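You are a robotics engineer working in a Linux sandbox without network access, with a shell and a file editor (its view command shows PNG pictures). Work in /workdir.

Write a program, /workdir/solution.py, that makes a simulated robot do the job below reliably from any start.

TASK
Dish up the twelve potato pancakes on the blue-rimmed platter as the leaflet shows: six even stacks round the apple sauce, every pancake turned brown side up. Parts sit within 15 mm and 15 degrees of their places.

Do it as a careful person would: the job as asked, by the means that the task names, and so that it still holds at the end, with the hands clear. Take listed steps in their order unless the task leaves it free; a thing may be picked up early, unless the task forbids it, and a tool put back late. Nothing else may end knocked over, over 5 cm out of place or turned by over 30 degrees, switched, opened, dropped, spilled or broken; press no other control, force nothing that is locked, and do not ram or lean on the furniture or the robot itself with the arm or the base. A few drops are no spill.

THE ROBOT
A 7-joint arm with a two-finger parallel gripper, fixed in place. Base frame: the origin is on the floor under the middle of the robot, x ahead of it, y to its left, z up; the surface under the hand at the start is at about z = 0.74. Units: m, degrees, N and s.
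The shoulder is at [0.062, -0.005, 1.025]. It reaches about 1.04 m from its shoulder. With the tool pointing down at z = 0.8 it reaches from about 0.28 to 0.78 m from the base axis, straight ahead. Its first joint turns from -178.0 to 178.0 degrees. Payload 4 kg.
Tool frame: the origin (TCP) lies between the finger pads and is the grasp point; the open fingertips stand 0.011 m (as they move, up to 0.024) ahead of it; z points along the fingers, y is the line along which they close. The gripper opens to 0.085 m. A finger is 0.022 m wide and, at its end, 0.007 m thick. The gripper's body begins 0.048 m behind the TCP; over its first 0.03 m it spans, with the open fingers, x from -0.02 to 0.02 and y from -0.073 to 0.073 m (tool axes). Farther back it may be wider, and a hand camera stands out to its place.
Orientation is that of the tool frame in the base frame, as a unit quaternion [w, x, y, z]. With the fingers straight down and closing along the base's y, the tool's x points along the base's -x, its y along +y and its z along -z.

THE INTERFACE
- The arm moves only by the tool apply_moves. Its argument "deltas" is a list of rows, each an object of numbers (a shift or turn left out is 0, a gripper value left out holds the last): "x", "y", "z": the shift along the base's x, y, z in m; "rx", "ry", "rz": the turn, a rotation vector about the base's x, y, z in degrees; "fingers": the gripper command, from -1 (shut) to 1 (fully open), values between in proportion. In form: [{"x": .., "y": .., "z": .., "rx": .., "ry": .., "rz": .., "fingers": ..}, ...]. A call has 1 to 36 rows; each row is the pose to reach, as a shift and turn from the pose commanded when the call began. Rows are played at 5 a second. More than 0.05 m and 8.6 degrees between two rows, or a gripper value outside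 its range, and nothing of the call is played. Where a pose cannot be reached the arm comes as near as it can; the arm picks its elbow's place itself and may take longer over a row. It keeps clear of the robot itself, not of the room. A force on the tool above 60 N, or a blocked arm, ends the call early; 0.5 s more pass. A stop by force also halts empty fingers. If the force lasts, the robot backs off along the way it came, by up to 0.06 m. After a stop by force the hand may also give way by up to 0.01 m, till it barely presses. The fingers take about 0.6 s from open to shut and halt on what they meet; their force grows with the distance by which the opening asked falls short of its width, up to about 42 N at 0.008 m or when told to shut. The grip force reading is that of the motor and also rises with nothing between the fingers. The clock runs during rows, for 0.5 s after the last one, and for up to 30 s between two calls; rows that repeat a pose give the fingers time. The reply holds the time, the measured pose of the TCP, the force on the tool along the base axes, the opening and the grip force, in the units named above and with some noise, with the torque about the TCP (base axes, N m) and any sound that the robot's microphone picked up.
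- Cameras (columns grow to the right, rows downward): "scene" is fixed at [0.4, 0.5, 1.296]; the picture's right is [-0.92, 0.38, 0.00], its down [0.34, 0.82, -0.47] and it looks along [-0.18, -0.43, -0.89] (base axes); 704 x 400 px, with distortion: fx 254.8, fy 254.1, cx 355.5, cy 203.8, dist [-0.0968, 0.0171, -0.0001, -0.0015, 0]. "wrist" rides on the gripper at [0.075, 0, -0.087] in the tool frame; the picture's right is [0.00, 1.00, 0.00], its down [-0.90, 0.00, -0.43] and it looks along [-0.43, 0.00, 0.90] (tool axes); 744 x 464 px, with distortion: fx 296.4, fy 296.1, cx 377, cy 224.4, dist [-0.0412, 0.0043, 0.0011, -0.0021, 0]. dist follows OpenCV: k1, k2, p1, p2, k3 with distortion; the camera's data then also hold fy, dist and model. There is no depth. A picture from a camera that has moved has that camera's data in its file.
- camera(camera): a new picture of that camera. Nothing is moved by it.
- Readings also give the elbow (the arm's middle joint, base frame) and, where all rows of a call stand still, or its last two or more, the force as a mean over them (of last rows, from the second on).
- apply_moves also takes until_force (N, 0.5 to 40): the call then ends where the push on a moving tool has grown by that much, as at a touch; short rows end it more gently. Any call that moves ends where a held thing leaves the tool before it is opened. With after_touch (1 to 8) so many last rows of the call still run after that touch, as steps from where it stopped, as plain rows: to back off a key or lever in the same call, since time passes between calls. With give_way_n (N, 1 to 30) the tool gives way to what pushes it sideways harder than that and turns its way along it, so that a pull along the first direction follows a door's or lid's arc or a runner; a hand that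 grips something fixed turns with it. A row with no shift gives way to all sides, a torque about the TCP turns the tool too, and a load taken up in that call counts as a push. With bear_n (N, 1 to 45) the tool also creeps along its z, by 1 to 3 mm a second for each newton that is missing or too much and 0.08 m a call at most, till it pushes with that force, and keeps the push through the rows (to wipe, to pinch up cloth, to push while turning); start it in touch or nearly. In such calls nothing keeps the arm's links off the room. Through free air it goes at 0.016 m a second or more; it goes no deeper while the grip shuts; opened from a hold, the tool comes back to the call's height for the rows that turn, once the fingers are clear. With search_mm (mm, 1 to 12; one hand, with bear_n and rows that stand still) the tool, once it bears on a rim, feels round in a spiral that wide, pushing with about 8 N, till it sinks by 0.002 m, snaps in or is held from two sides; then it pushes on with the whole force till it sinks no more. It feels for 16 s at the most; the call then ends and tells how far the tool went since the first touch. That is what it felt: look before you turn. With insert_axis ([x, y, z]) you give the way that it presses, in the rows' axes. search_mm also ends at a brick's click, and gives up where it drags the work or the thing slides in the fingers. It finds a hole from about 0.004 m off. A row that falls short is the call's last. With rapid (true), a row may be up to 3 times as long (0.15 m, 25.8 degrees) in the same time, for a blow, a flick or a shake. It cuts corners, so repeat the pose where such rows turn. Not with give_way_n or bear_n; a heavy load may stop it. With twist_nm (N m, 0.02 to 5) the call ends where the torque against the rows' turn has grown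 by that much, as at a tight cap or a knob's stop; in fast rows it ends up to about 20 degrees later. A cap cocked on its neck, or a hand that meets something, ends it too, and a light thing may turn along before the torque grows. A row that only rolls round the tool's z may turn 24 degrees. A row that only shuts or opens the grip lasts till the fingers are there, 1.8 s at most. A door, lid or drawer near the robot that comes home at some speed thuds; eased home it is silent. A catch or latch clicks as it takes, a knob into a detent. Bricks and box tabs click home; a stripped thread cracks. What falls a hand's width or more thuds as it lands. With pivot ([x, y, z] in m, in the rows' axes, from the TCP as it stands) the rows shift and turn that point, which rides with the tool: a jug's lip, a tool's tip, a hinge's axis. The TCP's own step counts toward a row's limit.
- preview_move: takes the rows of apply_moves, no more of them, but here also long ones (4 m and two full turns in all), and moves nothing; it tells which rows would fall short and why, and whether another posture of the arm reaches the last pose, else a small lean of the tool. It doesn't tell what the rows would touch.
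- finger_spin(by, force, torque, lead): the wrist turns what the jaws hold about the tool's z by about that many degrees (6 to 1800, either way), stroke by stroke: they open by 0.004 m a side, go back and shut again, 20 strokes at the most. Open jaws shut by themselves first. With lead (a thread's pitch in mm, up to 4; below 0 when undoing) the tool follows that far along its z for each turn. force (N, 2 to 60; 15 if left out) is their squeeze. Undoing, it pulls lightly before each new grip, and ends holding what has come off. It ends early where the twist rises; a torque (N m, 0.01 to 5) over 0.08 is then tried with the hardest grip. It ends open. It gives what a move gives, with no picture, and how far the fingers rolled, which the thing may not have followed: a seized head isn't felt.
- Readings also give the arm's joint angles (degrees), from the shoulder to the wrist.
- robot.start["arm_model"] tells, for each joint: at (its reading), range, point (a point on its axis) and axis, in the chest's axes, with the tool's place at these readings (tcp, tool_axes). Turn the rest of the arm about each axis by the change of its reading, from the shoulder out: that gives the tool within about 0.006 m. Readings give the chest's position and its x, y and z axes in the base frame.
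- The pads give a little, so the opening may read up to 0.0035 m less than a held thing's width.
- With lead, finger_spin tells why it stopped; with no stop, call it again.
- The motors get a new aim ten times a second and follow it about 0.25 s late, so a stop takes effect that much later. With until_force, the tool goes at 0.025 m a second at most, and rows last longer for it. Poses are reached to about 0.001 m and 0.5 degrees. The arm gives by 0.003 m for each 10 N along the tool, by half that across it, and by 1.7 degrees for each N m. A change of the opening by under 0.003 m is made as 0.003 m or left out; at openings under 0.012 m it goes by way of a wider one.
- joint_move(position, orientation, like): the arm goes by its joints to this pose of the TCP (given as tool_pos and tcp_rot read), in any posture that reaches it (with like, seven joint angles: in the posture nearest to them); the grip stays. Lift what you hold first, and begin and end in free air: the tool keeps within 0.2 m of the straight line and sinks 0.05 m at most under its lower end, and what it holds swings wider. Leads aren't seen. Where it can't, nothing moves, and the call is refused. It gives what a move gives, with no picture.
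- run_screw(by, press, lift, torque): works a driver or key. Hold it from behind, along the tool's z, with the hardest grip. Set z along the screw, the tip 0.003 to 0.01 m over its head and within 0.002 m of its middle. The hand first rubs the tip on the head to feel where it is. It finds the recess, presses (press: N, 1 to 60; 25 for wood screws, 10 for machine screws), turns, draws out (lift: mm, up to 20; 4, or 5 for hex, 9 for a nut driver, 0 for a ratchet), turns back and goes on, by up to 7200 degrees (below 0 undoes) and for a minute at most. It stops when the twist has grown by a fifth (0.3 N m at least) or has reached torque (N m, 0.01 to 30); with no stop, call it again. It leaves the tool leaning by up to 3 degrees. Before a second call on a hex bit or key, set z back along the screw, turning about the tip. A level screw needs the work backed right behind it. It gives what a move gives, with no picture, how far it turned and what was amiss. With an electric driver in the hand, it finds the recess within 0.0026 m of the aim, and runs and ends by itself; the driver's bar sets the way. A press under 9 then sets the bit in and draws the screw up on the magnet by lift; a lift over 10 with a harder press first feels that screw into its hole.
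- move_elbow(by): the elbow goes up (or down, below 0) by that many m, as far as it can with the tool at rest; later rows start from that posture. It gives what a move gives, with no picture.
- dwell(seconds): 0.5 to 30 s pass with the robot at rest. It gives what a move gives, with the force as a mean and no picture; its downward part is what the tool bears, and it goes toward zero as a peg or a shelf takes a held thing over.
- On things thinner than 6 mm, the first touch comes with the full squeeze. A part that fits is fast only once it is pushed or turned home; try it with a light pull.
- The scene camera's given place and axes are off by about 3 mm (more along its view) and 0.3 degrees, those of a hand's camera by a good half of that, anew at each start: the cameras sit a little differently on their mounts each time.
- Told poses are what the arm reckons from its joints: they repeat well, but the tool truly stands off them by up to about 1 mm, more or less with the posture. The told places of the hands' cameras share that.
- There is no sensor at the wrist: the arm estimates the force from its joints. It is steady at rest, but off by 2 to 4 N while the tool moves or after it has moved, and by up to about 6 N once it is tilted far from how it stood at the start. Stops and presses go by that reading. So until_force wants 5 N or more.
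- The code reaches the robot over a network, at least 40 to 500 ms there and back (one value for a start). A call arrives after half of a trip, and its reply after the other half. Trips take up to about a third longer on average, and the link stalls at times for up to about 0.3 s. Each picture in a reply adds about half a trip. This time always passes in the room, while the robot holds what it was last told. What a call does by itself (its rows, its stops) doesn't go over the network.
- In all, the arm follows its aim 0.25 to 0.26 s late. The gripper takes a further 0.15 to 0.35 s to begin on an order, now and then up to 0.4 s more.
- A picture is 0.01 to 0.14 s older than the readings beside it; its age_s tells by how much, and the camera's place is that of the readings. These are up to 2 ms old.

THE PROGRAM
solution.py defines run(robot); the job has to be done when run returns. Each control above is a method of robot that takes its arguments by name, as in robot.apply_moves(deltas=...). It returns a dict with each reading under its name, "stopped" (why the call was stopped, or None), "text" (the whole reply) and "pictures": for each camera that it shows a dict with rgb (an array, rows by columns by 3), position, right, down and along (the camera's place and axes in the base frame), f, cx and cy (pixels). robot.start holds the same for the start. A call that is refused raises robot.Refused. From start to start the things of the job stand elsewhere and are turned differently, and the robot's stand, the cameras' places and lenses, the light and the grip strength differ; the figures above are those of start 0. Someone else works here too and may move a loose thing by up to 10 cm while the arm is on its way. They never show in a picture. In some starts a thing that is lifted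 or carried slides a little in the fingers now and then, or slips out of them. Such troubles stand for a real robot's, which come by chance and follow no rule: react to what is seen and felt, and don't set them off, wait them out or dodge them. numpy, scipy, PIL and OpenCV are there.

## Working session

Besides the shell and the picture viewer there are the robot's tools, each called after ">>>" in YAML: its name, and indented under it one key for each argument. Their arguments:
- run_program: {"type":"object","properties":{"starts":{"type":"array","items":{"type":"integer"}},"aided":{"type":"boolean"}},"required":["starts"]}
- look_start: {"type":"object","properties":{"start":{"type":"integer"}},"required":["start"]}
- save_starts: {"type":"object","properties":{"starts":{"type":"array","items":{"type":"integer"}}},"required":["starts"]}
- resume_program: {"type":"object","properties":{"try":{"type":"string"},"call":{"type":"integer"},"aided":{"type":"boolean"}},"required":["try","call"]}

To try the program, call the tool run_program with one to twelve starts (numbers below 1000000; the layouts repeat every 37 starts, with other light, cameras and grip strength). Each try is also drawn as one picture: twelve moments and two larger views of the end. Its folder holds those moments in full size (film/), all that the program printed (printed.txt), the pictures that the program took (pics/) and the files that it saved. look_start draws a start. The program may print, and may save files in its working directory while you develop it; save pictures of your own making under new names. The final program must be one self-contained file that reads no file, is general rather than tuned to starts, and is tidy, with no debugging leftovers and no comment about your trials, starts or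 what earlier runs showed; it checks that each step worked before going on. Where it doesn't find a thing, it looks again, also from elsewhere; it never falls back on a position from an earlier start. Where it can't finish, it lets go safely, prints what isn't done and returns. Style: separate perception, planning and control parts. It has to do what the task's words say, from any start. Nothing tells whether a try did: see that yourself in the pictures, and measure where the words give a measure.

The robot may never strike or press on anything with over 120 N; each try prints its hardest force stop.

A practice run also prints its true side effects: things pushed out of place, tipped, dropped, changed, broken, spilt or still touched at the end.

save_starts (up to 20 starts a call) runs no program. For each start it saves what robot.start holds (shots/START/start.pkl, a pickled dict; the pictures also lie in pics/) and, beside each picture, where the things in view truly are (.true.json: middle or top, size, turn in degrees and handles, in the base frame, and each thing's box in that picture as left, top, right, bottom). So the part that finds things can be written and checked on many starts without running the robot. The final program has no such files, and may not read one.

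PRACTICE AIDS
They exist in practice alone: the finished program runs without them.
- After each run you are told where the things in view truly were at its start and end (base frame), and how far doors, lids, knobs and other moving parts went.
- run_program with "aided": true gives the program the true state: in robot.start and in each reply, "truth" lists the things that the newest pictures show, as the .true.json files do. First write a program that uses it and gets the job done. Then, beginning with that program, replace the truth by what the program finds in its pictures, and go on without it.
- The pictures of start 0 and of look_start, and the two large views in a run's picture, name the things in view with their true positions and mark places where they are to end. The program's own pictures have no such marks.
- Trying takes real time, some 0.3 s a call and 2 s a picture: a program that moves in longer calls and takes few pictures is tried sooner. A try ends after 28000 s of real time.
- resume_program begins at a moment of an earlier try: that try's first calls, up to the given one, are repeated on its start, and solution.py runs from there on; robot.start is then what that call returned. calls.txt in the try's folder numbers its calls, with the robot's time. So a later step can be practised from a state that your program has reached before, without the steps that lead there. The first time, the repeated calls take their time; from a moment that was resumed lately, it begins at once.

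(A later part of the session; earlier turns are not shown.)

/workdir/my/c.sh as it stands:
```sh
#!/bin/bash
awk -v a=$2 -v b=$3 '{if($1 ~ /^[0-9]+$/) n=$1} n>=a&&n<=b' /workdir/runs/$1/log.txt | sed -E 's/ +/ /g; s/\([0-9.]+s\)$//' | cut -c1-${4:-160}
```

>>> run_program:
  starts: [6,7,8,9,10,11,13,16]
  aided: true

```text
start 6: the program ran to its end; ended at 886 s after 396 calls; force stops 0; side effects: none; picture: runs/012_start6/film.png
truly, at the start (base frame, m): round platter middle [0.382, 0.308, 0.748], turned 46.0 degrees; apple sauce cup middle [0.576, 0.371, 0.76], turned -40.0 degrees; fried potato pancake middle [0.079, 0.489, 0.764], turned -44.0 degrees; fried potato pancake middle [0.144, 0.427, 0.764], turned 3.0 degrees; fried potato pancake middle [0.141, 0.554, 0.764], turned 50.0 degrees; fried potato pancake middle [0.206, 0.492, 0.764], turned 97.0 degrees; fried potato pancake middle [0.189, 0.638, 0.764], turned -43.0 degrees; fried potato pancake middle [0.268, 0.558, 0.764], turned -169.0 degrees; fried potato pancake middle [0.459, 0.069, 0.764], turned -121.0 degrees; fried potato pancake middle [0.627, -0.035, 0.746], turned -172.0 degrees; fried potato pancake middle [0.521, 0.135, 0.764], turned -27.0 degrees; fried potato pancake middle [0.586, 0.073, 0.764], turned 20.0 degrees; fried potato pancake middle [0.583, 0.2, 0.764], turned 67.0 degrees; fried potato pancake middle [0.703, 0.038, 0.746], turned -47.0 degrees; draining rack middle [0.554, 0.104, 0.749], turned -43.0 degrees
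truly, at the end (base frame, m): round platter middle [0.382, 0.308, 0.748], turned 46.0 degrees; apple sauce cup middle [0.38, 0.31, 0.766], turned -29.0 degrees; fried potato pancake middle [0.298, 0.307, 0.752], turned -104.0 degrees; fried potato pancake middle [0.339, 0.377, 0.764], turned 167.0 degrees; fried potato pancake middle [0.3, 0.31, 0.764], turned 76.0 degrees; fried potato pancake middle [0.338, 0.377, 0.752], turned 119.0 degrees; fried potato pancake middle [0.418, 0.381, 0.752], turned -65.0 degrees; fried potato pancake middle [0.417, 0.382, 0.764], turned 75.0 degrees; fried potato pancake middle [0.342, 0.24, 0.764], turned -2.0 degrees; fried potato pancake middle [0.426, 0.241, 0.764], turned -151.0 degrees; fried potato pancake middle [0.425, 0.239, 0.752], turned 3.0 degrees; fried potato pancake middle [0.462, 0.316, 0.764], turned 27.0 degrees; fried potato pancake middle [0.46, 0.314, 0.752], turned 76.0 degrees; fried potato pancake middle [0.343, 0.239, 0.752], turned 25.0 degrees; draining rack middle [0.554, 0.104, 0.749], turned -43.0 degrees; draining rack middle [0.173, 0.523, 0.749], turned -44.0 degrees
Looking again, because the fingers got no proper grip.
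Done: six stacks round the apple sauce.
EVAL n 12 worst mm 23 tilts 0 z [0.752, 0.764] cup [3] time 885.5

start 7: the program ran to its end; ended at 778 s after 406 calls; force stops 0; side effects: none; picture: runs/012_start7/film.png
truly, at the start (base frame, m): round platter middle [0.4, 0.388, 0.748], turned -57.0 degrees; apple sauce cup middle [0.612, 0.421, 0.76], turned -45.0 degrees; fried potato pancake middle [0.041, 0.559, 0.764], turned 110.0 degrees; fried potato pancake middle [0.134, 0.493, 0.764], turned 2.0 degrees; fried potato pancake middle [0.133, 0.621, 0.764], turned 49.0 degrees; fried potato pancake middle [0.197, 0.557, 0.764], turned 96.0 degrees; fried potato pancake middle [0.182, 0.704, 0.764], turned 12.0 degrees; fried potato pancake middle [0.261, 0.621, 0.764], turned -170.0 degrees; fried potato pancake middle [0.488, 0.156, 0.764], turned -123.0 degrees; fried potato pancake middle [0.552, 0.092, 0.764], turned -76.0 degrees; fried potato pancake middle [0.552, 0.219, 0.764], turned -29.0 degrees; fried potato pancake middle [0.615, 0.156, 0.764], turned 18.0 degrees; fried potato pancake middle [0.615, 0.283, 0.764], turned 65.0 degrees; fried potato pancake middle [0.679, 0.219, 0.764], turned 112.0 degrees; draining rack middle [0.583, 0.187, 0.749], turned -45.0 degrees
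truly, at the end (base frame, m): round platter middle [0.4, 0.388, 0.748], turned -57.0 degrees; apple sauce cup middle [0.399, 0.389, 0.766], turned 14.0 degrees; fried potato pancake middle [0.332, 0.435, 0.764], turned 82.0 degrees; fried potato pancake middle [0.328, 0.353, 0.764], turned 129.0 degrees; fried potato pancake middle [0.475, 0.424, 0.764], turned 53.0 degrees; fried potato pancake middle [0.334, 0.433, 0.752], turned 66.0 degrees; fried potato pancake middle [0.406, 0.469, 0.752], turned -134.0 degrees; fried potato pancake middle [0.406, 0.47, 0.764], turned 77.0 degrees; fried potato pancake middle [0.468, 0.343, 0.764], turned 140.0 degrees; fried potato pancake middle [0.328, 0.352, 0.752], turned -47.0 degrees; fried potato pancake middle [0.467, 0.343, 0.752], turned 10.0 degrees; fried potato pancake middle [0.395, 0.307, 0.764], turned 63.0 degrees; fried potato pancake middle [0.473, 0.423, 0.752], turned 96.0 degrees; fried potato pancake middle [0.395, 0.308, 0.752], turned 142.0 degrees; draining rack middle [0.583, 0.187, 0.749], turned -45.0 degrees; draining rack middle [0.165, 0.589, 0.749], turned -45.0 degrees
Looking again, because the load slipped out of the fingers.
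Done: six stacks round the apple sauce.
EVAL n 12 worst mm 16 tilts 0 z [0.752, 0.764] cup [1] time 778.0

start 8: the program ran to its end; ended at 863 s after 428 calls; force stops 0; side effects: none; picture: runs/012_start8/film.png
truly, at the start (base frame, m): round platter middle [0.527, 0.301, 0.748], turned -45.0 degrees; apple sauce cup middle [0.717, 0.315, 0.76], turned -49.0 degrees; fried potato pancake middle [0.193, 0.615, 0.756], turned 94.0 degrees; fried potato pancake middle [0.244, 0.467, 0.764], turned -27.0 degrees; fried potato pancake middle [0.306, 0.579, 0.764], turned 20.0 degrees; fried potato pancake middle [0.344, 0.462, 0.764], turned 23.0 degrees; fried potato pancake middle [0.384, 0.658, 0.76], turned -168.0 degrees; fried potato pancake middle [0.417, 0.517, 0.764], turned 161.0 degrees; fried potato pancake middle [0.594, 0.049, 0.764], turned -123.0 degrees; fried potato pancake middle [0.658, -0.014, 0.764], turned -76.0 degrees; fried potato pancake middle [0.658, 0.113, 0.764], turned -29.0 degrees; fried potato pancake middle [0.721, 0.049, 0.764], turned 18.0 degrees; fried potato pancake middle [0.721, 0.203, 0.764], turned -24.0 degrees; fried potato pancake middle [0.828, 0.015, 0.746], turned -7.0 degrees; draining rack middle [0.689, 0.081, 0.749], turned -45.0 degrees
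truly, at the end (base frame, m): round platter middle [0.527, 0.301, 0.748], turned -45.0 degrees; apple sauce cup middle [0.529, 0.299, 0.766], turned -9.0 degrees; fried potato pancake middle [0.485, 0.371, 0.764], turned -62.0 degrees; fried potato pancake middle [0.567, 0.371, 0.764], turned 139.0 degrees; fried potato pancake middle [0.448, 0.297, 0.764], turned 52.0 degrees; fried potato pancake middle [0.483, 0.371, 0.752], turned -17.0 degrees; fried potato pancake middle [0.448, 0.298, 0.752], turned 95.0 degrees; fried potato pancake middle [0.566, 0.371, 0.752], turned -64.0 degrees; fried potato pancake middle [0.573, 0.233, 0.764], turned 165.0 degrees; fried potato pancake middle [0.491, 0.226, 0.752], turned -27.0 degrees; fried potato pancake middle [0.572, 0.232, 0.752], turned -11.0 degrees; fried potato pancake middle [0.607, 0.304, 0.764], turned 23.0 degrees; fried potato pancake middle [0.607, 0.304, 0.752], turned -24.0 degrees; fried potato pancake middle [0.492, 0.229, 0.764], turned -48.0 degrees; draining rack middle [0.69, 0.081, 0.749], turned -45.0 degrees; draining rack middle [0.319, 0.535, 0.749], turned -74.0 degrees
Looking again, because the load slipped out of the fingers.
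Looking again, because the load slipped out of the fingers.
Done: six stacks round the apple sauce.
EVAL n 12 worst mm 21 tilts 0 z [0.752, 0.764] cup [3] time 863.0

start 9: the program ran to its end; ended at 1239 s after 671 calls; force stops 0; side effects: none; picture: runs/012_start9/film.png
truly, at the start (base frame, m): round platter middle [0.538, 0.261, 0.748], turned -44.0 degrees; apple sauce cup middle [0.753, 0.279, 0.76], turned -45.0 degrees; fried potato pancake middle [0.249, 0.501, 0.764], turned 108.0 degrees; fried potato pancake middle [0.319, 0.413, 0.764], turned -11.0 degrees; fried potato pancake middle [0.347, 0.537, 0.764], turned 36.0 degrees; fried potato pancake middle [0.395, 0.461, 0.764], turned 83.0 degrees; fried potato pancake middle [0.427, 0.631, 0.764], turned 165.0 degrees; fried potato pancake middle [0.471, 0.508, 0.764], turned 177.0 degrees; fried potato pancake middle [0.629, 0.014, 0.764], turned -123.0 degrees; fried potato pancake middle [0.693, -0.05, 0.764], turned -76.0 degrees; fried potato pancake middle [0.648, 0.122, 0.757], turned 48.0 degrees; fried potato pancake middle [0.757, 0.014, 0.764], turned 18.0 degrees; fried potato pancake middle [0.757, 0.141, 0.764], turned 65.0 degrees; fried potato pancake middle [0.809, -0.069, 0.746], turned -73.0 degrees; draining rack middle [0.371, 0.499, 0.749], turned -58.0 degrees
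truly, at the end (base frame, m): round platter middle [0.538, 0.261, 0.748], turned -44.0 degrees; apple sauce cup middle [0.539, 0.263, 0.766], turned 15.0 degrees; fried potato pancake middle [0.62, 0.282, 0.764], turned 77.0 degrees; fried potato pancake middle [0.46, 0.254, 0.764], turned -120.0 degrees; fried potato pancake middle [0.486, 0.331, 0.764], turned -151.0 degrees; fried potato pancake middle [0.488, 0.327, 0.752], turned 54.0 degrees; fried potato pancake middle [0.566, 0.339, 0.752], turned -174.0 degrees; fried potato pancake middle [0.565, 0.34, 0.764], turned -74.0 degrees; fried potato pancake middle [0.508, 0.19, 0.764], turned 160.0 degrees; fried potato pancake middle [0.51, 0.191, 0.752], turned -19.0 degrees; fried potato pancake middle [0.588, 0.202, 0.752], turned 24.0 degrees; fried potato pancake middle [0.588, 0.205, 0.764], turned -24.0 degrees; fried potato pancake middle [0.617, 0.279, 0.752], turned 86.0 degrees; fried potato pancake middle [0.459, 0.253, 0.752], turned -43.0 degrees; draining rack middle [0.726, 0.045, 0.749], turned -45.0 degrees; draining rack middle [0.371, 0.499, 0.749], turned -58.0 degrees
Looking again, because the thing to take is not where it was seen.
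Looking again, because the load slipped out of the fingers.
Looking again, because the load slipped out of the fingers.
Looking again, because the load slipped out of the fingers.
Looking again, because the load slipped out of the fingers.
Looking again, because the load slipped out of the fingers.
Looking again, because the fingers got no proper grip.
Looking again, because the load slipped out of the fingers.
Looking again, because the load slipped out of the fingers.
Looking again, because the load slipped out of the fingers.
Done: six stacks round the apple sauce.
EVAL n 12 worst mm 14 tilts 0 z [0.752, 0.764] cup [2] time 1238.7

start 10: the program ran to its end; ended at 859 s after 422 calls; force stops 0; side effects: none; picture: runs/012_start10/film.png
truly, at the start (base frame, m): round platter middle [0.43, 0.331, 0.748], turned -42.0 degrees; apple sauce cup middle [0.613, 0.354, 0.76], turned -59.0 degrees; fried potato pancake middle [0.061, 0.491, 0.758], turned 155.0 degrees; fried potato pancake middle [0.201, 0.439, 0.764], turned 24.0 degrees; fried potato pancake middle [0.154, 0.557, 0.764], turned 71.0 degrees; fried potato pancake middle [0.236, 0.522, 0.764], turned 118.0 degrees; fried potato pancake middle [0.174, 0.677, 0.764], turned -80.0 degrees; fried potato pancake middle [0.272, 0.604, 0.764], turned -148.0 degrees; fried potato pancake middle [0.488, 0.085, 0.764], turned -123.0 degrees; fried potato pancake middle [0.552, 0.021, 0.764], turned -76.0 degrees; fried potato pancake middle [0.552, 0.148, 0.764], turned -29.0 degrees; fried potato pancake middle [0.615, 0.085, 0.764], turned 18.0 degrees; fried potato pancake middle [0.615, 0.212, 0.764], turned 65.0 degrees; fried potato pancake middle [0.715, 0.054, 0.746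], turned -62.0 degrees; draining rack middle [0.195, 0.539, 0.749], turned -23.0 degrees
truly, at the end (base frame, m): round platter middle [0.43, 0.331, 0.748], turned -42.0 degrees; apple sauce cup middle [0.43, 0.331, 0.766], turned -49.0 degrees; fried potato pancake middle [0.378, 0.393, 0.764], turned 129.0 degrees; fried potato pancake middle [0.35, 0.315, 0.752], turned -58.0 degrees; fried potato pancake middle [0.35, 0.316, 0.764], turned 41.0 degrees; fried potato pancake middle [0.377, 0.392, 0.752], turned 118.0 degrees; fried potato pancake middle [0.51, 0.345, 0.764], turned -129.0 degrees; fried potato pancake middle [0.458, 0.407, 0.764], turned 39.0 degrees; fried potato pancake middle [0.403, 0.254, 0.764], turned -27.0 degrees; fried potato pancake middle [0.403, 0.254, 0.752], turned -36.0 degrees; fried potato pancake middle [0.483, 0.27, 0.752], turned 0.0 degrees; fried potato pancake middle [0.482, 0.271, 0.764], turned 16.0 degrees; fried potato pancake middle [0.51, 0.345, 0.752], turned 75.0 degrees; fried potato pancake middle [0.458, 0.407, 0.752], turned 48.0 degrees; draining rack middle [0.583, 0.117, 0.749], turned -45.0 degrees; pancake platter leaflet middle [0.664, 0.582, 0.873], turned -50.0 degrees
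Looking again, because the load slipped out of the fingers.
Looking again, because the load slipped out of the fingers.
Done: six stacks round the apple sauce.
EVAL n 12 worst mm 7 tilts 0 z [0.752, 0.764] cup [0] time 859.1

start 11: the program ran to its end; ended at 922 s after 450 calls; force stops 0; side effects: none; picture: runs/012_start11/film.png
truly, at the start (base frame, m): round platter middle [0.465, 0.235, 0.748], turned -51.0 degrees; apple sauce cup middle [0.692, 0.275, 0.76], turned -42.0 degrees; fried potato pancake middle [0.147, 0.423, 0.764], turned -31.0 degrees; fried potato pancake middle [0.233, 0.331, 0.764], turned 1.0 degrees; fried potato pancake middle [0.234, 0.458, 0.764], turned 48.0 degrees; fried potato pancake middle [0.297, 0.393, 0.764], turned 95.0 degrees; fried potato pancake middle [0.269, 0.542, 0.764], turned -132.0 degrees; fried potato pancake middle [0.362, 0.456, 0.764], turned -171.0 degrees; fried potato pancake middle [0.591, 0.04, 0.764], turned -122.0 degrees; fried potato pancake middle [0.655, -0.023, 0.764], turned -75.0 degrees; fried potato pancake middle [0.654, 0.105, 0.764], turned -28.0 degrees; fried potato pancake middle [0.718, 0.042, 0.764], turned 19.0 degrees; fried potato pancake middle [0.716, 0.169, 0.764], turned 66.0 degrees; fried potato pancake middle [0.8, 0.087, 0.764], turned -136.0 degrees; draining rack middle [0.686, 0.073, 0.749], turned -44.0 degrees
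truly, at the end (base frame, m): round platter middle [0.465, 0.235, 0.748], turned -51.0 degrees; apple sauce cup middle [0.463, 0.236, 0.766], turned 18.0 degrees; fried potato pancake middle [0.387, 0.212, 0.752], turned -61.0 degrees; fried potato pancake middle [0.388, 0.212, 0.764], turned 90.0 degrees; fried potato pancake middle [0.404, 0.29, 0.764], turned -124.0 degrees; fried potato pancake middle [0.404, 0.289, 0.752], turned 55.0 degrees; fried potato pancake middle [0.479, 0.316, 0.752], turned -160.0 degrees; fried potato pancake middle [0.478, 0.316, 0.764], turned -111.0 degrees; fried potato pancake middle [0.525, 0.18, 0.764], turned -61.0 degrees; fried potato pancake middle [0.542, 0.262, 0.752], turned -47.0 degrees; fried potato pancake middle [0.524, 0.18, 0.752], turned 1.0 degrees; fried potato pancake middle [0.541, 0.262, 0.764], turned 9.0 degrees; fried potato pancake middle [0.446, 0.159, 0.764], turned 117.0 degrees; fried potato pancake middle [0.446, 0.156, 0.752], turned 135.0 degrees; draining rack middle [0.686, 0.073, 0.749], turned -44.0 degrees; draining rack middle [0.266, 0.426, 0.749], turned -46.0 degrees
Looking again, because the load slipped out of the fingers.
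Looking again, because the thing to take is not where it was seen.
Looking again, because the load slipped out of the fingers.
Done: six stacks round the apple sauce.
EVAL n 12 worst mm 8 tilts 0 z [0.752, 0.764] cup [2] time 921.8

start 13: the program ran to its end; ended at 833 s after 422 calls; force stops 0; side effects: none; picture: runs/012_start13/film.png
truly, at the start (base frame, m): round platter middle [0.445, 0.376, 0.748], turned -136.0 degrees; apple sauce cup middle [0.654, 0.444, 0.76], turned -36.0 degrees; fried potato pancake middle [0.142, 0.561, 0.764], turned -53.0 degrees; fried potato pancake middle [0.196, 0.489, 0.764], turned -6.0 degrees; fried potato pancake middle [0.213, 0.615, 0.764], turned 41.0 degrees; fried potato pancake middle [0.276, 0.528, 0.764], turned -147.0 degrees; fried potato pancake middle [0.316, 0.72, 0.759], turned 128.0 degrees; fried potato pancake middle [0.34, 0.598, 0.764], turned -178.0 degrees; fried potato pancake middle [0.535, 0.17, 0.764], turned -133.0 degrees; fried potato pancake middle [0.6, 0.078, 0.764], turned -175.0 degrees; fried potato pancake middle [0.609, 0.222, 0.764], turned -39.0 degrees; fried potato pancake middle [0.661, 0.149, 0.764], turned 8.0 degrees; fried potato pancake middle [0.682, 0.274, 0.764], turned 55.0 degrees; fried potato pancake middle [0.754, 0.208, 0.764], turned 118.0 degrees; draining rack middle [0.241, 0.579, 0.749], turned -53.0 degrees
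truly, at the end (base frame, m): round platter middle [0.445, 0.376, 0.748], turned -136.0 degrees; apple sauce cup middle [0.445, 0.376, 0.766], turned 34.0 degrees; fried potato pancake middle [0.366, 0.36, 0.752], turned -123.0 degrees; fried potato pancake middle [0.366, 0.36, 0.764], turned 107.0 degrees; fried potato pancake middle [0.523, 0.394, 0.764], turned 77.0 degrees; fried potato pancake middle [0.39, 0.437, 0.752], turned -167.0 degrees; fried potato pancake middle [0.391, 0.437, 0.764], turned 17.0 degrees; fried potato pancake middle [0.47, 0.453, 0.764], turned 62.0 degrees; fried potato pancake middle [0.5, 0.318, 0.764], turned 161.0 degrees; fried potato pancake middle [0.42, 0.299, 0.752], turned -149.0 degrees; fried potato pancake middle [0.5, 0.316, 0.752], turned -1.0 degrees; fried potato pancake middle [0.42, 0.297, 0.764], turned 55.0 degrees; fried potato pancake middle [0.523, 0.394, 0.752], turned 64.0 degrees; fried potato pancake middle [0.469, 0.453, 0.752], turned 150.0 degrees; draining rack middle [0.635, 0.186, 0.749], turned -55.0 degrees; draining rack middle [0.241, 0.579, 0.749], turned -53.0 degrees
Looking again, because the fingers got no proper grip.
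Looking again, because the load slipped out of the fingers.
Done: six stacks round the apple sauce.
EVAL n 12 worst mm 5 tilts 0 z [0.752, 0.764] cup [0] time 832.8

start 16: the program ran to its end; ended at 757 s after 376 calls; force stops 0; side effects: none; picture: runs/012_start16/film.png
truly, at the start (base frame, m): round platter middle [0.48, 0.345, 0.748], turned -50.0 degrees; apple sauce cup middle [0.665, 0.37, 0.76], turned -27.0 degrees; fried potato pancake middle [0.135, 0.481, 0.764], turned -51.0 degrees; fried potato pancake middle [0.192, 0.412, 0.764], turned -4.0 degrees; fried potato pancake middle [0.204, 0.538, 0.764], turned 43.0 degrees; fried potato pancake middle [0.261, 0.469, 0.764], turned 90.0 degrees; fried potato pancake middle [0.305, 0.626, 0.764], turned -157.0 degrees; fried potato pancake middle [0.331, 0.526, 0.764], turned -176.0 degrees; fried potato pancake middle [0.546, 0.094, 0.764], turned -120.0 degrees; fried potato pancake middle [0.781, 0.047, 0.746], turned -8.0 degrees; fried potato pancake middle [0.607, 0.16, 0.764], turned -26.0 degrees; fried potato pancake middle [0.673, 0.1, 0.764], turned 21.0 degrees; fried potato pancake middle [0.681, 0.238, 0.764], turned 135.0 degrees; fried potato pancake middle [0.696, -0.041, 0.746], turned 66.0 degrees; draining rack middle [0.233, 0.504, 0.749], turned -51.0 degrees
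truly, at the end (base frame, m): round platter middle [0.48, 0.345, 0.748], turned -50.0 degrees; apple sauce cup middle [0.482, 0.348, 0.766], turned -47.0 degrees; fried potato pancake middle [0.496, 0.424, 0.752], turned -30.0 degrees; fried potato pancake middle [0.405, 0.321, 0.764], turned 119.0 degrees; fried potato pancake middle [0.496, 0.425, 0.764], turned 85.0 degrees; fried potato pancake middle [0.419, 0.401, 0.752], turned 61.0 degrees; fried potato pancake middle [0.405, 0.321, 0.752], turned 162.0 degrees; fried potato pancake middle [0.419, 0.401, 0.764], turned 84.0 degrees; fried potato pancake middle [0.467, 0.267, 0.764], turned -24.0 degrees; fried potato pancake middle [0.466, 0.266, 0.752], turned 62.0 degrees; fried potato pancake middle [0.542, 0.293, 0.752], turned 13.0 degrees; fried potato pancake middle [0.558, 0.372, 0.764], turned 24.0 degrees; fried potato pancake middle [0.558, 0.371, 0.752], turned 141.0 degrees; fried potato pancake middle [0.543, 0.293, 0.764], turned 81.0 degrees; draining rack middle [0.64, 0.13, 0.749], turned -43.0 degrees; pancake platter leaflet middle [0.786, 0.53, 0.873], turned -40.0 degrees
Done: six stacks round the apple sauce.
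EVAL n 12 worst mm 8 tilts 0 z [0.752, 0.764] cup [4] time 756.3
```

View /workdir/runs/012_start6/film.png

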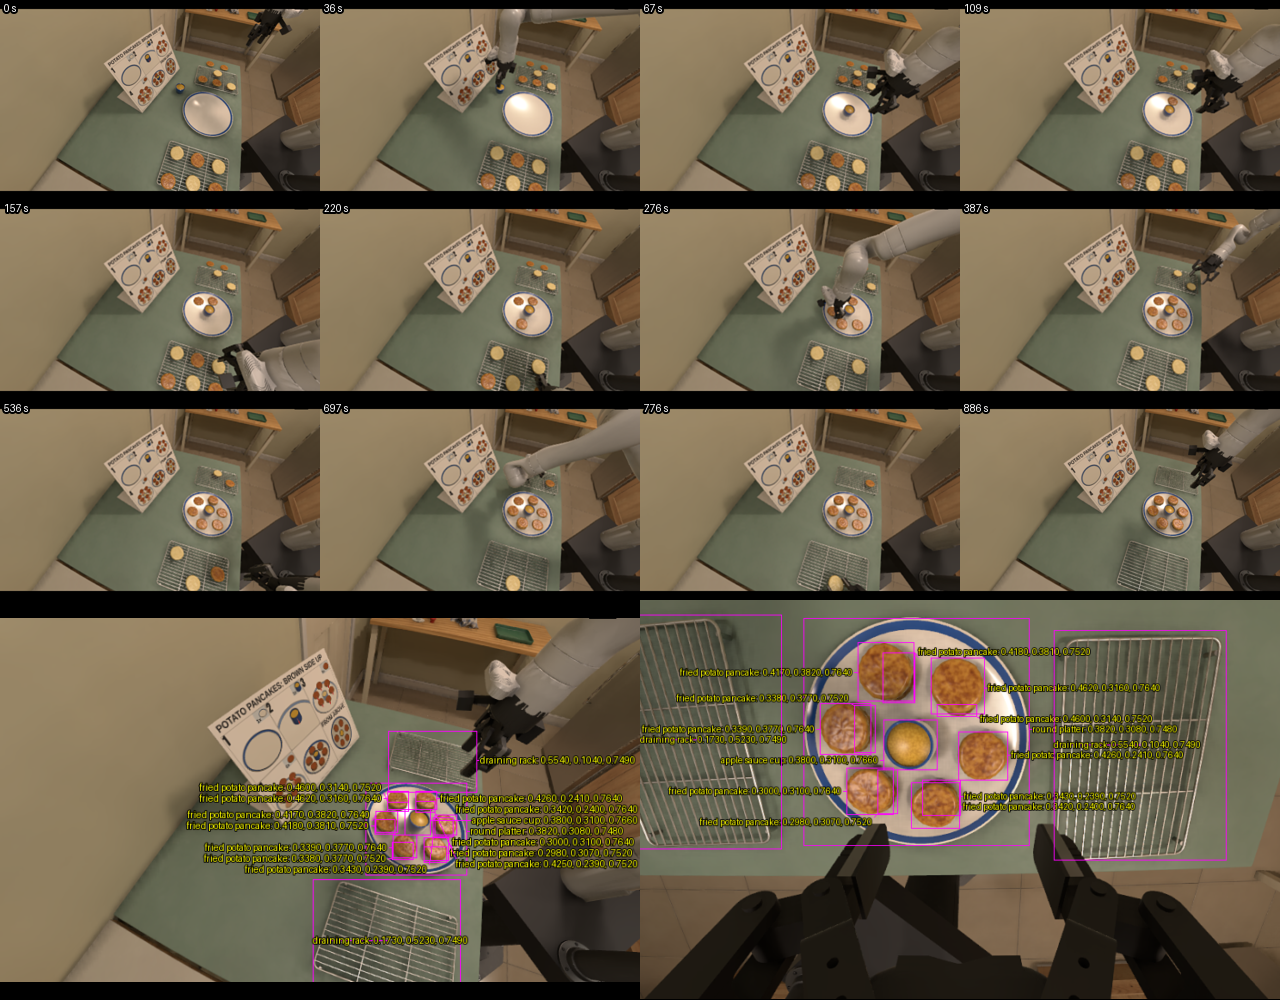

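```bash
cd /workdir; python3 my/picks.py 012_start9; ls runs/012_start6 runs/012_start6/film
```

```text
012_start9
36 plat t9/20 z774 dz 0.8 0.4 F 0.8 1.2 g 4.0 n2  [ 1.6 0. 0.3 -5. ] true [-0.3 0. 2.2] tilt 5  
57 platter  the thing to take is not where it was s
79 plat t10/10 z782 dz 1.1 0.5 F 0.5 1.6 g 3.2 n2  [ 0.5 0. -1.9 -6.1] true [-0.5 -0.6 0. ] tilt 0  
100 plat t0/0 z781 dz 0.4 -0.4 F 2.0 -1.5 g 2.8 n3  [ 3.8 0. -1.5 -7.4] true [ 1.7 -0.7 4.2] tilt 0  
123 plat t0/0 z781 dz -0.0 -0.4 F 0.3 2.1 g 8.4 n3   the load slipped out of the fingers.
153 plat t0/0 z781 dz 0.1 1.1 F -0.3 1.8 g 5.4 n1  [ 1.6 0. 1. -1.8] true [0.3 0.1 1.2] tilt 0  
174 plat t10/10 z782 dz 0.8 2.8 F 1.5 3.9 g 5.8 n1  [ 0.5 0. -1.1 -3.3] true [-1.4 -2.4 2.8] tilt 5  
194 plat t20/20 z765 dz -0.5 -1.1 F 0.8 -0.2 g 3.4 n2  [ 2.3 0. -0.5 -0.3] true [ 1.8 -0.7 -0.6] tilt 0  
217 TURN t45/-45 z782 dz 0.5 1.0 F 1.5 3.0 g 3.1 n1   the load slipped out of the fingers.
245 TURN t50/-50 z781 dz -0.6 -0.1 F -0.7 1.8 g 3.2 n1  [ 3.3 0. -1.6 -0.6] true [ 1.8 -0.8 -3.1] tilt 66  
264 plat t0/0 z781 dz -0.3 0.9 F 1.0 2.5 g 3.7 n3   the load slipped out of the fingers.
296 TURN t50/-50 z781 dz 0.2 -0.1 F 0.5 -0.9 g 1.9 n3   the load slipped out of the fingers.
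326 TURN t50/-50 z781 dz 0.6 1.0 F -1.6 -1.8 g 2.6 n3  [ 4.3 0. -0.2 -0.3] true [ 3.1 -0.8 -1.4] tilt 66  
347 plat t10/10 z782 dz 0.7 1.4 F -0.4 1.4 g 3.3 n1  None true [-2.5 -0.2 0.9] tilt 0  
367 TURN t50/-50 z781 dz 0.3 0.6 F -2.3 0.7 g 4.1 n1  [ 2.3 0. 0.1 -0.7] true [-1.1 -0.8 2.5] tilt 66  
384 plat t10/10 z782 dz 0.2 1.1 F -1.0 1.8 g 19.0 n1   the load slipped out of the fingers.
412 plat t0/0 z781 dz 1.0 1.7 F 0.2 -2.3 g 18.0 n3  [ 1.6 0. 0.4 -3.6] true [-2.4 -0.9 5.1] tilt 0  
436 plat t10/10 z782 dz 0.0 1.0 F -2.4 0.1 g 3.6 n1  [ 1.9 0. -0.9 2.1] true [-2.8 -0.3 2.6] tilt 2  
456 plat t10/-10 z782 dz 0.0 4.5 F -1.6 6.2 g 5.1 n1   the fingers got no proper grip.
481 TURN t60/60 z779 dz 0.2 0.3 F 0.3 0.5 g 6.2 n3   the load slipped out of the fingers.
512 TURN t50/-50 z781 dz -0.4 0.1 F 1.3 1.5 g 5.9 n3   the load slipped out of the fingers.
542 plat t0/0 z781 dz -0.0 0.2 F -0.2 -0.8 g 5.2 n3   the load slipped out of the fingers.
572 TURN t60/60 z779 dz 0.0 -0.4 F -1.1 -2.3 g 3.6 n2  [2.8 0. 2.8 2. ] true [1. 0.9 4.9] tilt 66  
594 plat t10/10 z782 dz -0.9 0.2 F -1.1 0.9 g 4.7 n1  None true [-3.3 -1.3 -0.2] tilt 0  
614 TURN t45/-45 z782 dz -0.2 1.0 F 0.3 1.9 g 5.6 n1  [ 3. 0. -0.3 -0.1] true [ 2.5 -0.6 0.7] tilt 66  
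633 plat t10/-10 z782 dz 0.2 0.9 F 0.3 3.6 g 3.1 n1  [ 3.2 0. -0.5 -2.5] true [ 1.4 -0.8 1. ] tilt 0  
653 plat t0/0 z781 dz -0.1 1.0 F 0.1 2.7 g 3.1 n3  None true [ 1.4 -1.3 1.3] tilt 1  
runs/012_start6:
calls.txt
film
film.png
log.txt
pics
printed.txt
rec.pkl
solution.py

runs/012_start6/film:
00_0s.png
01_36s.png
02_67s.png
03_109s.png
04_157s.png
05_220s.png
06_276s.png
07_387s.png
08_536s.png
09_697s.png
10_776s.png
11_886s.png
```

```bash
cd /workdir; f(){ my/c.sh 012_start9 $1 $2 200 | grep -v '^ \[' | grep -E 'set_opening|creep|_descend|slide|swing|SAY|dwell|_feels|grip|rise' | sed -E 's/\[ ?-?[0-9]+( +-?[0-9]+){6}\]//; s/dq.*err \[[^]]*\]//'; echo; }; f 127 137; f 221 229; f 268 279; f 300 310; f 388 397; f 485 496; f 516 527; f 546 556
```

```text
127 236s . creep [0.2471, 0.5032, 0.7806]  F [-2.7, -0.3, 0.3] op 0.072 0.0 
128 238s . set_opening [0.2471, 0.5032, 0.7802]  F [-1.6, 0.0, 0.2] op 0.0525 9.0 stopped in row 4: the held thing left the tool; the commande
129 239s . set_opening [0.2472, 0.5031, 0.7802]  F [-1.4, 0.1, -0.2] op 0.0595 2.5 stopped in row 4: the held thing left the tool; the commande
130 241s . set_opening [0.2473, 0.5034, 0.7802]  F [-1.6, -0.2, 2.1] op 0.0544 8.4 stopped in row 4: the held thing left the tool; the commande
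131 243s . slide [0.2475, 0.5033, 0.8349]  F [0.5, -0.9, -1.5] op 0.0512 0.0 
132 244s . slide [0.2474, 0.5033, 0.8346]  F [0.6, -0.7, -1.5] op 0.0512 0.0 
133 245s . slide [0.2475, 0.5033, 0.8347]  F [0.7, -0.8, -1.4] op 0.0512 0.0 
133 245s SAY Looking again, because the load slipped out of the fingers.
134 247s . set_opening [0.2475, 0.5033, 0.8347]  F [0.4, -0.9, -1.5] op 0.0723 0.0 
135 248s . slide [0.2475, 0.5035, 0.858]  F [-2.9, -1.8, -0.1] op 0.0723 0.1 
136 252s . swing [0.6831, 0.0191, 1.0772]  F [-1.4, 0.4, 0.0] op 0.0723 0.0  

221 411s . creep [0.4748, 0.5047, 0.7825]  F [-1.1, -0.7, 1.5] op 0.0728 0.1 
222 413s . set_opening [0.4751, 0.5045, 0.783]  F [-0.8, -0.7, 3.0] op 0.052 3.1 
223 415s . slide [0.4744, 0.5039, 0.8349]  F [-1.2, 0.4, -0.2] op 0.0509 0.1 stopped in row 7: the held thing left the tool; the commande
224 416s . slide [0.4744, 0.5039, 0.8349]  F [-1.2, 0.3, -0.2] op 0.0509 0.1 
225 418s . slide [0.4744, 0.5039, 0.8349]  F [-1.4, 0.4, -0.1] op 0.0509 0.1 
225 418s SAY Looking again, because the load slipped out of the fingers.
226 419s . set_opening [0.4744, 0.5039, 0.8349]  F [-1.4, 0.2, -0.1] op 0.0728 0.1 
227 421s . slide [0.4743, 0.5036, 0.8582]  F [-2.2, -0.4, -0.3] op 0.0728 0.0 
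228 425s . swing [0.6848, 0.0192, 1.0771]  F [-2.7, -0.1, -0.5] op 0.0728 0.1  

269 497s . creep [0.6496, 0.0034, 0.7873]  F [-0.7, -3.0, 0.3] op 0.072 0.0 stopped in row 10: the force on the tool changed by as much 
270 499s . creep [0.6508, 0.0024, 0.7803]  F [-3.5, -2.4, 1.0] op 0.072 0.1 
271 502s . set_opening [0.6507, 0.0024, 0.7805]  F [-1.7, -1.5, 0.4] op 0.0515 5.4 stopped in row 4: the held thing left the tool; the commande
272 503s . set_opening [0.6507, 0.0024, 0.7808]  F [-1.8, -1.3, 1.3] op 0.056 13.0 stopped in row 3: the held thing left the tool; the commande
273 504s . set_opening [0.6507, 0.0024, 0.7815]  F [-1.9, -0.7, 2.5] op 0.0525 3.7 
274 506s . slide [0.6508, 0.0026, 0.8337]  F [-1.9, 0.4, 0.2] op 0.0509 0.0 stopped in row 7: the held thing left the tool; the commande
275 508s . slide [0.6508, 0.0026, 0.8335]  F [-2.0, 0.6, 0.4] op 0.0509 0.0 
276 509s . slide [0.6508, 0.0026, 0.8336]  F [-1.9, 0.6, 0.2] op 0.0509 0.0 
276 509s SAY Looking again, because the load slipped out of the fingers.
277 510s . set_opening [0.6508, 0.0026, 0.8336]  F [-2.0, 0.4, 0.2] op 0.072 0.0 
278 512s . slide [0.6504, 0.0022, 0.8588]  F [-1.0, -1.4, 1.2] op 0.072 0.0 
279 515s . swing [0.6846, 0.0186, 1.0773]  F [-1.5, -1.4, -2.0] op 0.072 0.1  

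300 547s . creep [0.3102, 0.4177, 0.7815]  F [-3.5, -2.3, 0.5] op 0.072 0.1 
301 549s . set_opening [0.3098, 0.4181, 0.7821]  F [-2.5, -1.4, 0.4] op 0.052 6.8 stopped in row 4: the held thing left the tool; the commande
302 550s . set_opening [0.3094, 0.4183, 0.7816]  F [-1.1, -0.7, -1.9] op 0.0531 5.6 stopped in row 4: the held thing left the tool; the commande
303 552s . set_opening [0.3091, 0.4185, 0.7812]  F [-1.6, -0.3, -0.9] op 0.0525 1.9 stopped in row 4: the held thing left the tool; the commande
304 554s . slide [0.3088, 0.4186, 0.8347]  F [-0.9, -0.8, -0.9] op 0.0512 0.0 stopped in row 6: the held thing left the tool; the commande
305 555s . slide [0.3088, 0.4186, 0.8347]  F [-0.6, -0.5, -1.1] op 0.0512 0.0 
306 556s . slide [0.3088, 0.4186, 0.8347]  F [-0.6, -0.7, -1.0] op 0.0512 0.0 
306 556s SAY Looking again, because the load slipped out of the fingers.
307 557s . set_opening [0.3088, 0.4186, 0.8347]  F [-0.7, -0.8, -0.8] op 0.0723 0.1 
308 559s . slide [0.3087, 0.4187, 0.8587]  F [-2.1, 1.0, -1.3] op 0.0723 0.0 
309 564s . swing [0.6848, 0.0185, 1.077]  F [-0.2, 0.6, -1.5] op 0.0723 0.0  

388 718s . creep [0.3956, 0.5698, 0.7824]  F [-1.3, 1.0, -1.0] op 0.072 0.1 
389 721s . set_opening [0.3952, 0.5703, 0.7833]  F [-0.9, -1.1, 1.8] op 0.0483 19.0 
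390 722s . slide [0.3951, 0.5698, 0.7915]  F [-2.4, 0.9, -0.2] op 0.0512 0.0 stopped in row 2: the held thing left the tool; the commande
391 723s . slide [0.3949, 0.5697, 0.7912]  F [-1.9, 0.7, -0.9] op 0.0512 0.1 
392 724s . slide [0.3949, 0.5697, 0.7911]  F [-1.6, 0.6, -0.9] op 0.0512 0.0 
392 724s SAY Looking again, because the load slipped out of the fingers.
393 726s . set_opening [0.3949, 0.5697, 0.791]  F [-2.0, 0.7, -1.0] op 0.0723 0.2 
394 728s . slide [0.395, 0.5697, 0.8585]  F [-1.9, -0.9, 0.0] op 0.0723 0.0 
395 731s . swing [0.686, 0.0183, 1.0769]  F [-1.6, -0.9, -1.0] op 0.0723 0.0  
397 733s . swing [0.5683, 0.157, 1.083]  F [-0.9, 0.7, -1.8] op 0.0723 0.1  

486 892s . creep [0.461, 0.5159, 0.7796]  F [-2.1, -1.2, 0.3] op 0.072 0.2 
487 894s . set_opening [0.4606, 0.5161, 0.7793]  F [-1.8, -1.7, -0.5] op 0.0515 6.6 stopped in row 4: the held thing left the tool; the commande
488 895s . set_opening [0.4606, 0.5162, 0.7799]  F [-1.5, -1.6, 0.2] op 0.0528 5.5 stopped in row 4: the held thing left the tool; the commande
489 896s . set_opening [0.4606, 0.5162, 0.7797]  F [-1.7, -2.0, 0.5] op 0.0536 6.2 stopped in row 4: the held thing left the tool; the commande
490 898s . slide [0.4605, 0.5161, 0.8272]  F [-1.5, 1.2, -0.6] op 0.0512 0.0 stopped in row 5: the held thing left the tool; the commande
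491 899s . slide [0.4605, 0.5161, 0.827]  F [-1.3, 1.1, -0.4] op 0.0512 0.1 
492 900s . slide [0.4606, 0.5162, 0.8271]  F [-1.3, 0.9, -0.4] op 0.0512 0.0 
492 900s SAY Looking again, because the load slipped out of the fingers.
493 902s . set_opening [0.4605, 0.5162, 0.8271]  F [-1.4, 1.2, -0.3] op 0.0723 0.0 
494 903s . slide [0.4606, 0.5161, 0.8581]  F [-0.8, -0.3, -2.5] op 0.0723 0.1 
495 909s . swing [0.6866, 0.0395, 1.0772]  F [-3.3, -0.7, -1.3] op 0.0723 0.1  

516 942s . creep [0.3114, 0.4199, 0.7809]  F [-2.9, 0.2, 1.3] op 0.0723 0.0 
517 944s . set_opening [0.3111, 0.42, 0.7813]  F [-1.1, 0.4, 0.9] op 0.0515 6.8 stopped in row 4: the held thing left the tool; the commande
518 945s . set_opening [0.311, 0.4199, 0.7813]  F [-1.5, 0.9, 1.2] op 0.0541 6.7 stopped in row 4: the held thing left the tool; the commande
519 947s . set_opening [0.3104, 0.4204, 0.7814]  F [-1.4, 0.4, 1.5] op 0.052 5.9 stopped in row 4: the held thing left the tool; the commande
520 948s . slide [0.3103, 0.4202, 0.8272]  F [-2.6, 0.2, -1.1] op 0.0512 0.0 stopped in row 5: the held thing left the tool; the commande
521 949s . slide [0.3103, 0.4203, 0.8272]  F [-3.1, 0.2, -0.8] op 0.0512 0.1 
522 950s . slide [0.3103, 0.4203, 0.8272]  F [-3.3, 0.1, -1.0] op 0.0512 0.0 
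522 950s SAY Looking again, because the load slipped out of the fingers.
523 952s . set_opening [0.3103, 0.4203, 0.8272]  F [-3.3, 0.1, -1.0] op 0.072 0.1 
524 954s . slide [0.3099, 0.4202, 0.8581]  F [-1.7, 1.9, 0.0] op 0.072 0.1 
525 958s . swing [0.6849, 0.0198, 1.0771]  F [-2.2, 1.0, -0.5] op 0.072 0.1  
527 960s . swing [0.567, 0.1578, 1.0828]  F [-2.0, -1.2, -0.4] op 0.072 0.0  

546 993s . creep [0.2496, 0.5081, 0.7806]  F [-2.6, -0.9, -0.2] op 0.072 0.0 
547 995s . set_opening [0.2497, 0.5083, 0.7808]  F [-1.0, -0.5, -0.6] op 0.0531 5.9 stopped in row 4: the held thing left the tool; the commande
548 996s . set_opening [0.2497, 0.5086, 0.7807]  F [-2.1, 1.4, -0.4] op 0.0541 6.8 stopped in row 4: the held thing left the tool; the commande
549 998s . set_opening [0.2497, 0.5086, 0.7808]  F [-2.4, 1.2, -0.8] op 0.0531 5.2 stopped in row 4: the held thing left the tool; the commande
550 999s . slide [0.2495, 0.5087, 0.8187]  F [-1.3, -1.2, 1.2] op 0.0509 0.1 stopped in row 4: the held thing left the tool; the commande
551 1000s . slide [0.2495, 0.5088, 0.8187]  F [-1.5, -1.1, 1.1] op 0.0509 0.0 
552 1001s . slide [0.2495, 0.5087, 0.8187]  F [-1.3, -1.1, 1.3] op 0.0509 0.1 
552 1001s SAY Looking again, because the load slipped out of the fingers.
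553 1003s . set_opening [0.2495, 0.5087, 0.8187]  F [-1.3, -1.0, 1.3] op 0.072 0.1 
554 1005s . slide [0.2496, 0.5084, 0.858]  F [-2.6, -0.5, 0.1] op 0.072 0.0 
555 1008s . swing [0.6844, 0.0197, 1.0775]  F [-2.9, -0.3, -0.2] op 0.072 0.1  
```

```bash
cd /workdir; ls runs; cat my/probe_grip.py; for d in runs/010*; do echo $d; head -c 2500 $d/printed.txt; done
```

```text
002_start1
004_start0
005_start0
006_start0
007_start0
007_start12
007_start14
007_start15
007_start19
007_start22
007_start26
007_start31
007_start32
007_start5
008_start0
009_start0
009_start22
009_start32
010_start0
010_start32
011_start1
011_start2
011_start22
011_start3
011_start32
011_start4
012_start10
012_start11
012_start13
012_start16
012_start6
012_start7
012_start8
012_start9

def run(robot):
    job = Job(_Spy(robot)); job.free_hand(); job.survey(); hand = job.hand; sc = job.scene
    cakes = [c for c in sc.pancakes if c.tilt < 3 and c.centre[2] > 0.76]
    profiles = {'A': [0.0498] * 4, 'B': [0.0595, 0.0564, 0.0564, 0.0533, 0.0533, 0.0502, 0.0502, 0.0502], 'C': [0.0525] * 4, 'D': [0.055, 0.055, 0.055, 0.0502, 0.0502, 0.0502]}
    for i, c in enumerate(cakes[:8]):
        name = 'ABCD'[i % 4]; depth = (0.0045, 0.002)[i // 4]
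        hand.picture(); job.view_of(c.centre, 0.25); t = _near('fried', c.centre); centre = np.array(t['centre'])
        hold = cake_hold(0.0, depth); st = grasp_stops(job.arm, sc.without(c), hold, centre, UP)
        first = st[np.argmin(st.cost)]
        off = np.abs(np.sum(st.pose.axes[:, :, 1] * first.pose.axes[:, 1], axis=1))
        second = st[np.argmin(st.cost + 10 * off)]
        for g in (first, second):
            job.travel(g.hover); hand.lower(g.pose, 0.0); s = ''
            for k in range(5):
                z0 = hand.pose.place[2]
                r = hand.robot.apply_moves(deltas=[{'fingers': 2 * w / 0.085 - 1} for w in profiles[name]]); ev = '!%.0f' % r['grasp_force'] if r['stopped'] else ''
                if ev: r = hand.robot.apply_moves(deltas=[{'fingers': 2 * profiles[name][-1] / 0.085 - 1}] * 3)
                r2 = hand.robot.dwell(seconds=0.5); hand.reading = r2; f = (r['grasp_force'] + r2['grasp_force']) / 2
                s += ' %s%.1f/%.1f(%.1f)' % (ev, 1000 * r['opening'], f, 56.5 - 1000 * r['opening'] - f)
                hand.open(); hand.slide(g.pose)
            print(name, depth, s)
            job.rise_from(g)
runs/010_start0
A 0.0045  51.1/3.8(1.6) 51.1/4.0(1.4) 51.1/3.8(1.6) 51.1/4.3(1.0) 51.1/3.5(1.8)
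A 0.0045  51.1/3.5(1.8) 51.1/4.0(1.4) 51.1/4.1(1.3) 51.1/4.5(0.9) 51.1/4.2(1.2)
B 0.0045  51.1/4.3(1.1) 51.1/3.8(1.5) 50.8/4.1(1.7) 50.8/4.1(1.6) 50.8/4.3(1.4)
B 0.0045  51.1/3.9(1.5) 51.1/3.3(2.0) 51.1/3.8(1.6) 51.1/3.2(2.2) 51.1/3.5(1.9)
C 0.0045  53.6/2.4(0.5) 53.6/2.5(0.3) 52.5/3.5(0.5) !2053.2/1.6(1.7) !053.2/2.0(1.3)
C 0.0045  53.6/2.3(0.5) 53.2/2.8(0.6) !053.2/2.3(1.0) !252.8/1.3(2.4) 53.2/1.0(2.3)
Traceback (most recent call last):
  File "solution.py", line 1468, in run
    first = st[np.argmin(st.cost)]
               ~~~~~~~~~^^^^^^^^^
ValueError: attempt to get argmin of an empty sequence
runs/010_start32
A 0.0045  !250.5/1.8(4.2) 48.8/3.2(4.4) 50.5/2.4(3.6) !250.5/1.5(4.5) 49.5/3.0(4.0)
A 0.0045  50.2/4.7(1.6) 50.8/3.8(1.9) 50.8/3.6(2.1) 50.8/3.5(2.2) 50.8/4.3(1.4)
B 0.0045  !251.2/1.8(3.5) !250.8/1.9(3.8) !250.8/1.9(3.9) 50.2/2.4(3.9) !150.5/2.1(3.9)
B 0.0045  50.8/4.5(1.2) !251.2/1.4(3.8) !250.8/2.2(3.6) 50.2/2.8(3.5) 50.2/2.9(3.4)
C 0.0045  52.5/3.7(0.3) 52.1/3.5(0.9) 53.5/2.3(0.7) 51.2/3.9(1.4) !152.5/2.7(1.3)
C 0.0045  52.5/2.7(1.3) 51.5/3.4(1.6) 51.5/3.2(1.8) 53.1/2.8(0.6) 52.5/2.8(1.2)
D 0.0045  !251.2/1.2(4.1) 50.8/1.8(4.0) !950.8/1.9(3.9) !250.8/1.2(4.5) 50.2/2.0(4.2)
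D 0.0045  !250.8/1.4(4.3) !250.5/1.8(4.2) 49.5/3.4(3.6) 49.2/3.0(4.2) 50.8/2.2(3.5)
A 0.002  50.8/3.5(2.2) 50.8/3.9(1.8) 50.8/4.3(1.4) 50.2/4.5(1.8) 50.8/3.6(2.1)
A 0.002  50.8/4.2(1.5) 50.8/3.6(2.1) 50.5/3.9(2.1) 49.5/4.6(2.4) !250.5/1.2(4.8)
B 0.002  50.8/4.6(1.2) 51.2/4.0(1.3) !450.5/4.3(1.7) !351.2/2.3(2.9) !351.2/2.1(3.2)
B 0.002  !251.2/2.9(2.4) !251.2/2.4(2.9) 50.2/4.0(2.3) 49.5/4.1(2.9) !350.8/2.4(3.3)
C 0.002  53.1/2.2(1.1) !253.5/1.3(1.7) 52.8/2.1(1.6) 50.8/3.2(2.5) 53.1/1.8(1.6)
C 0.002  !253.1/1.5(1.9) !152.1/2.5(1.9) !154.5/1.0(1.0) 52.5/2.2(1.8) !150.5/3.4(2.6)
D 0.002  50.2/5.0(1.3) 50.2/5.2(1.1) !851.2/2.5(2.8) !151.2/1.4(3.8) !150.8/2.1(3.6)
D 0.002  !351.2/1.5(3.8) !251.2/1.9(3.4) 50.8/2.1(3.6) !350.5/2.3(3.7) 50.8/2.3(3.4)
```

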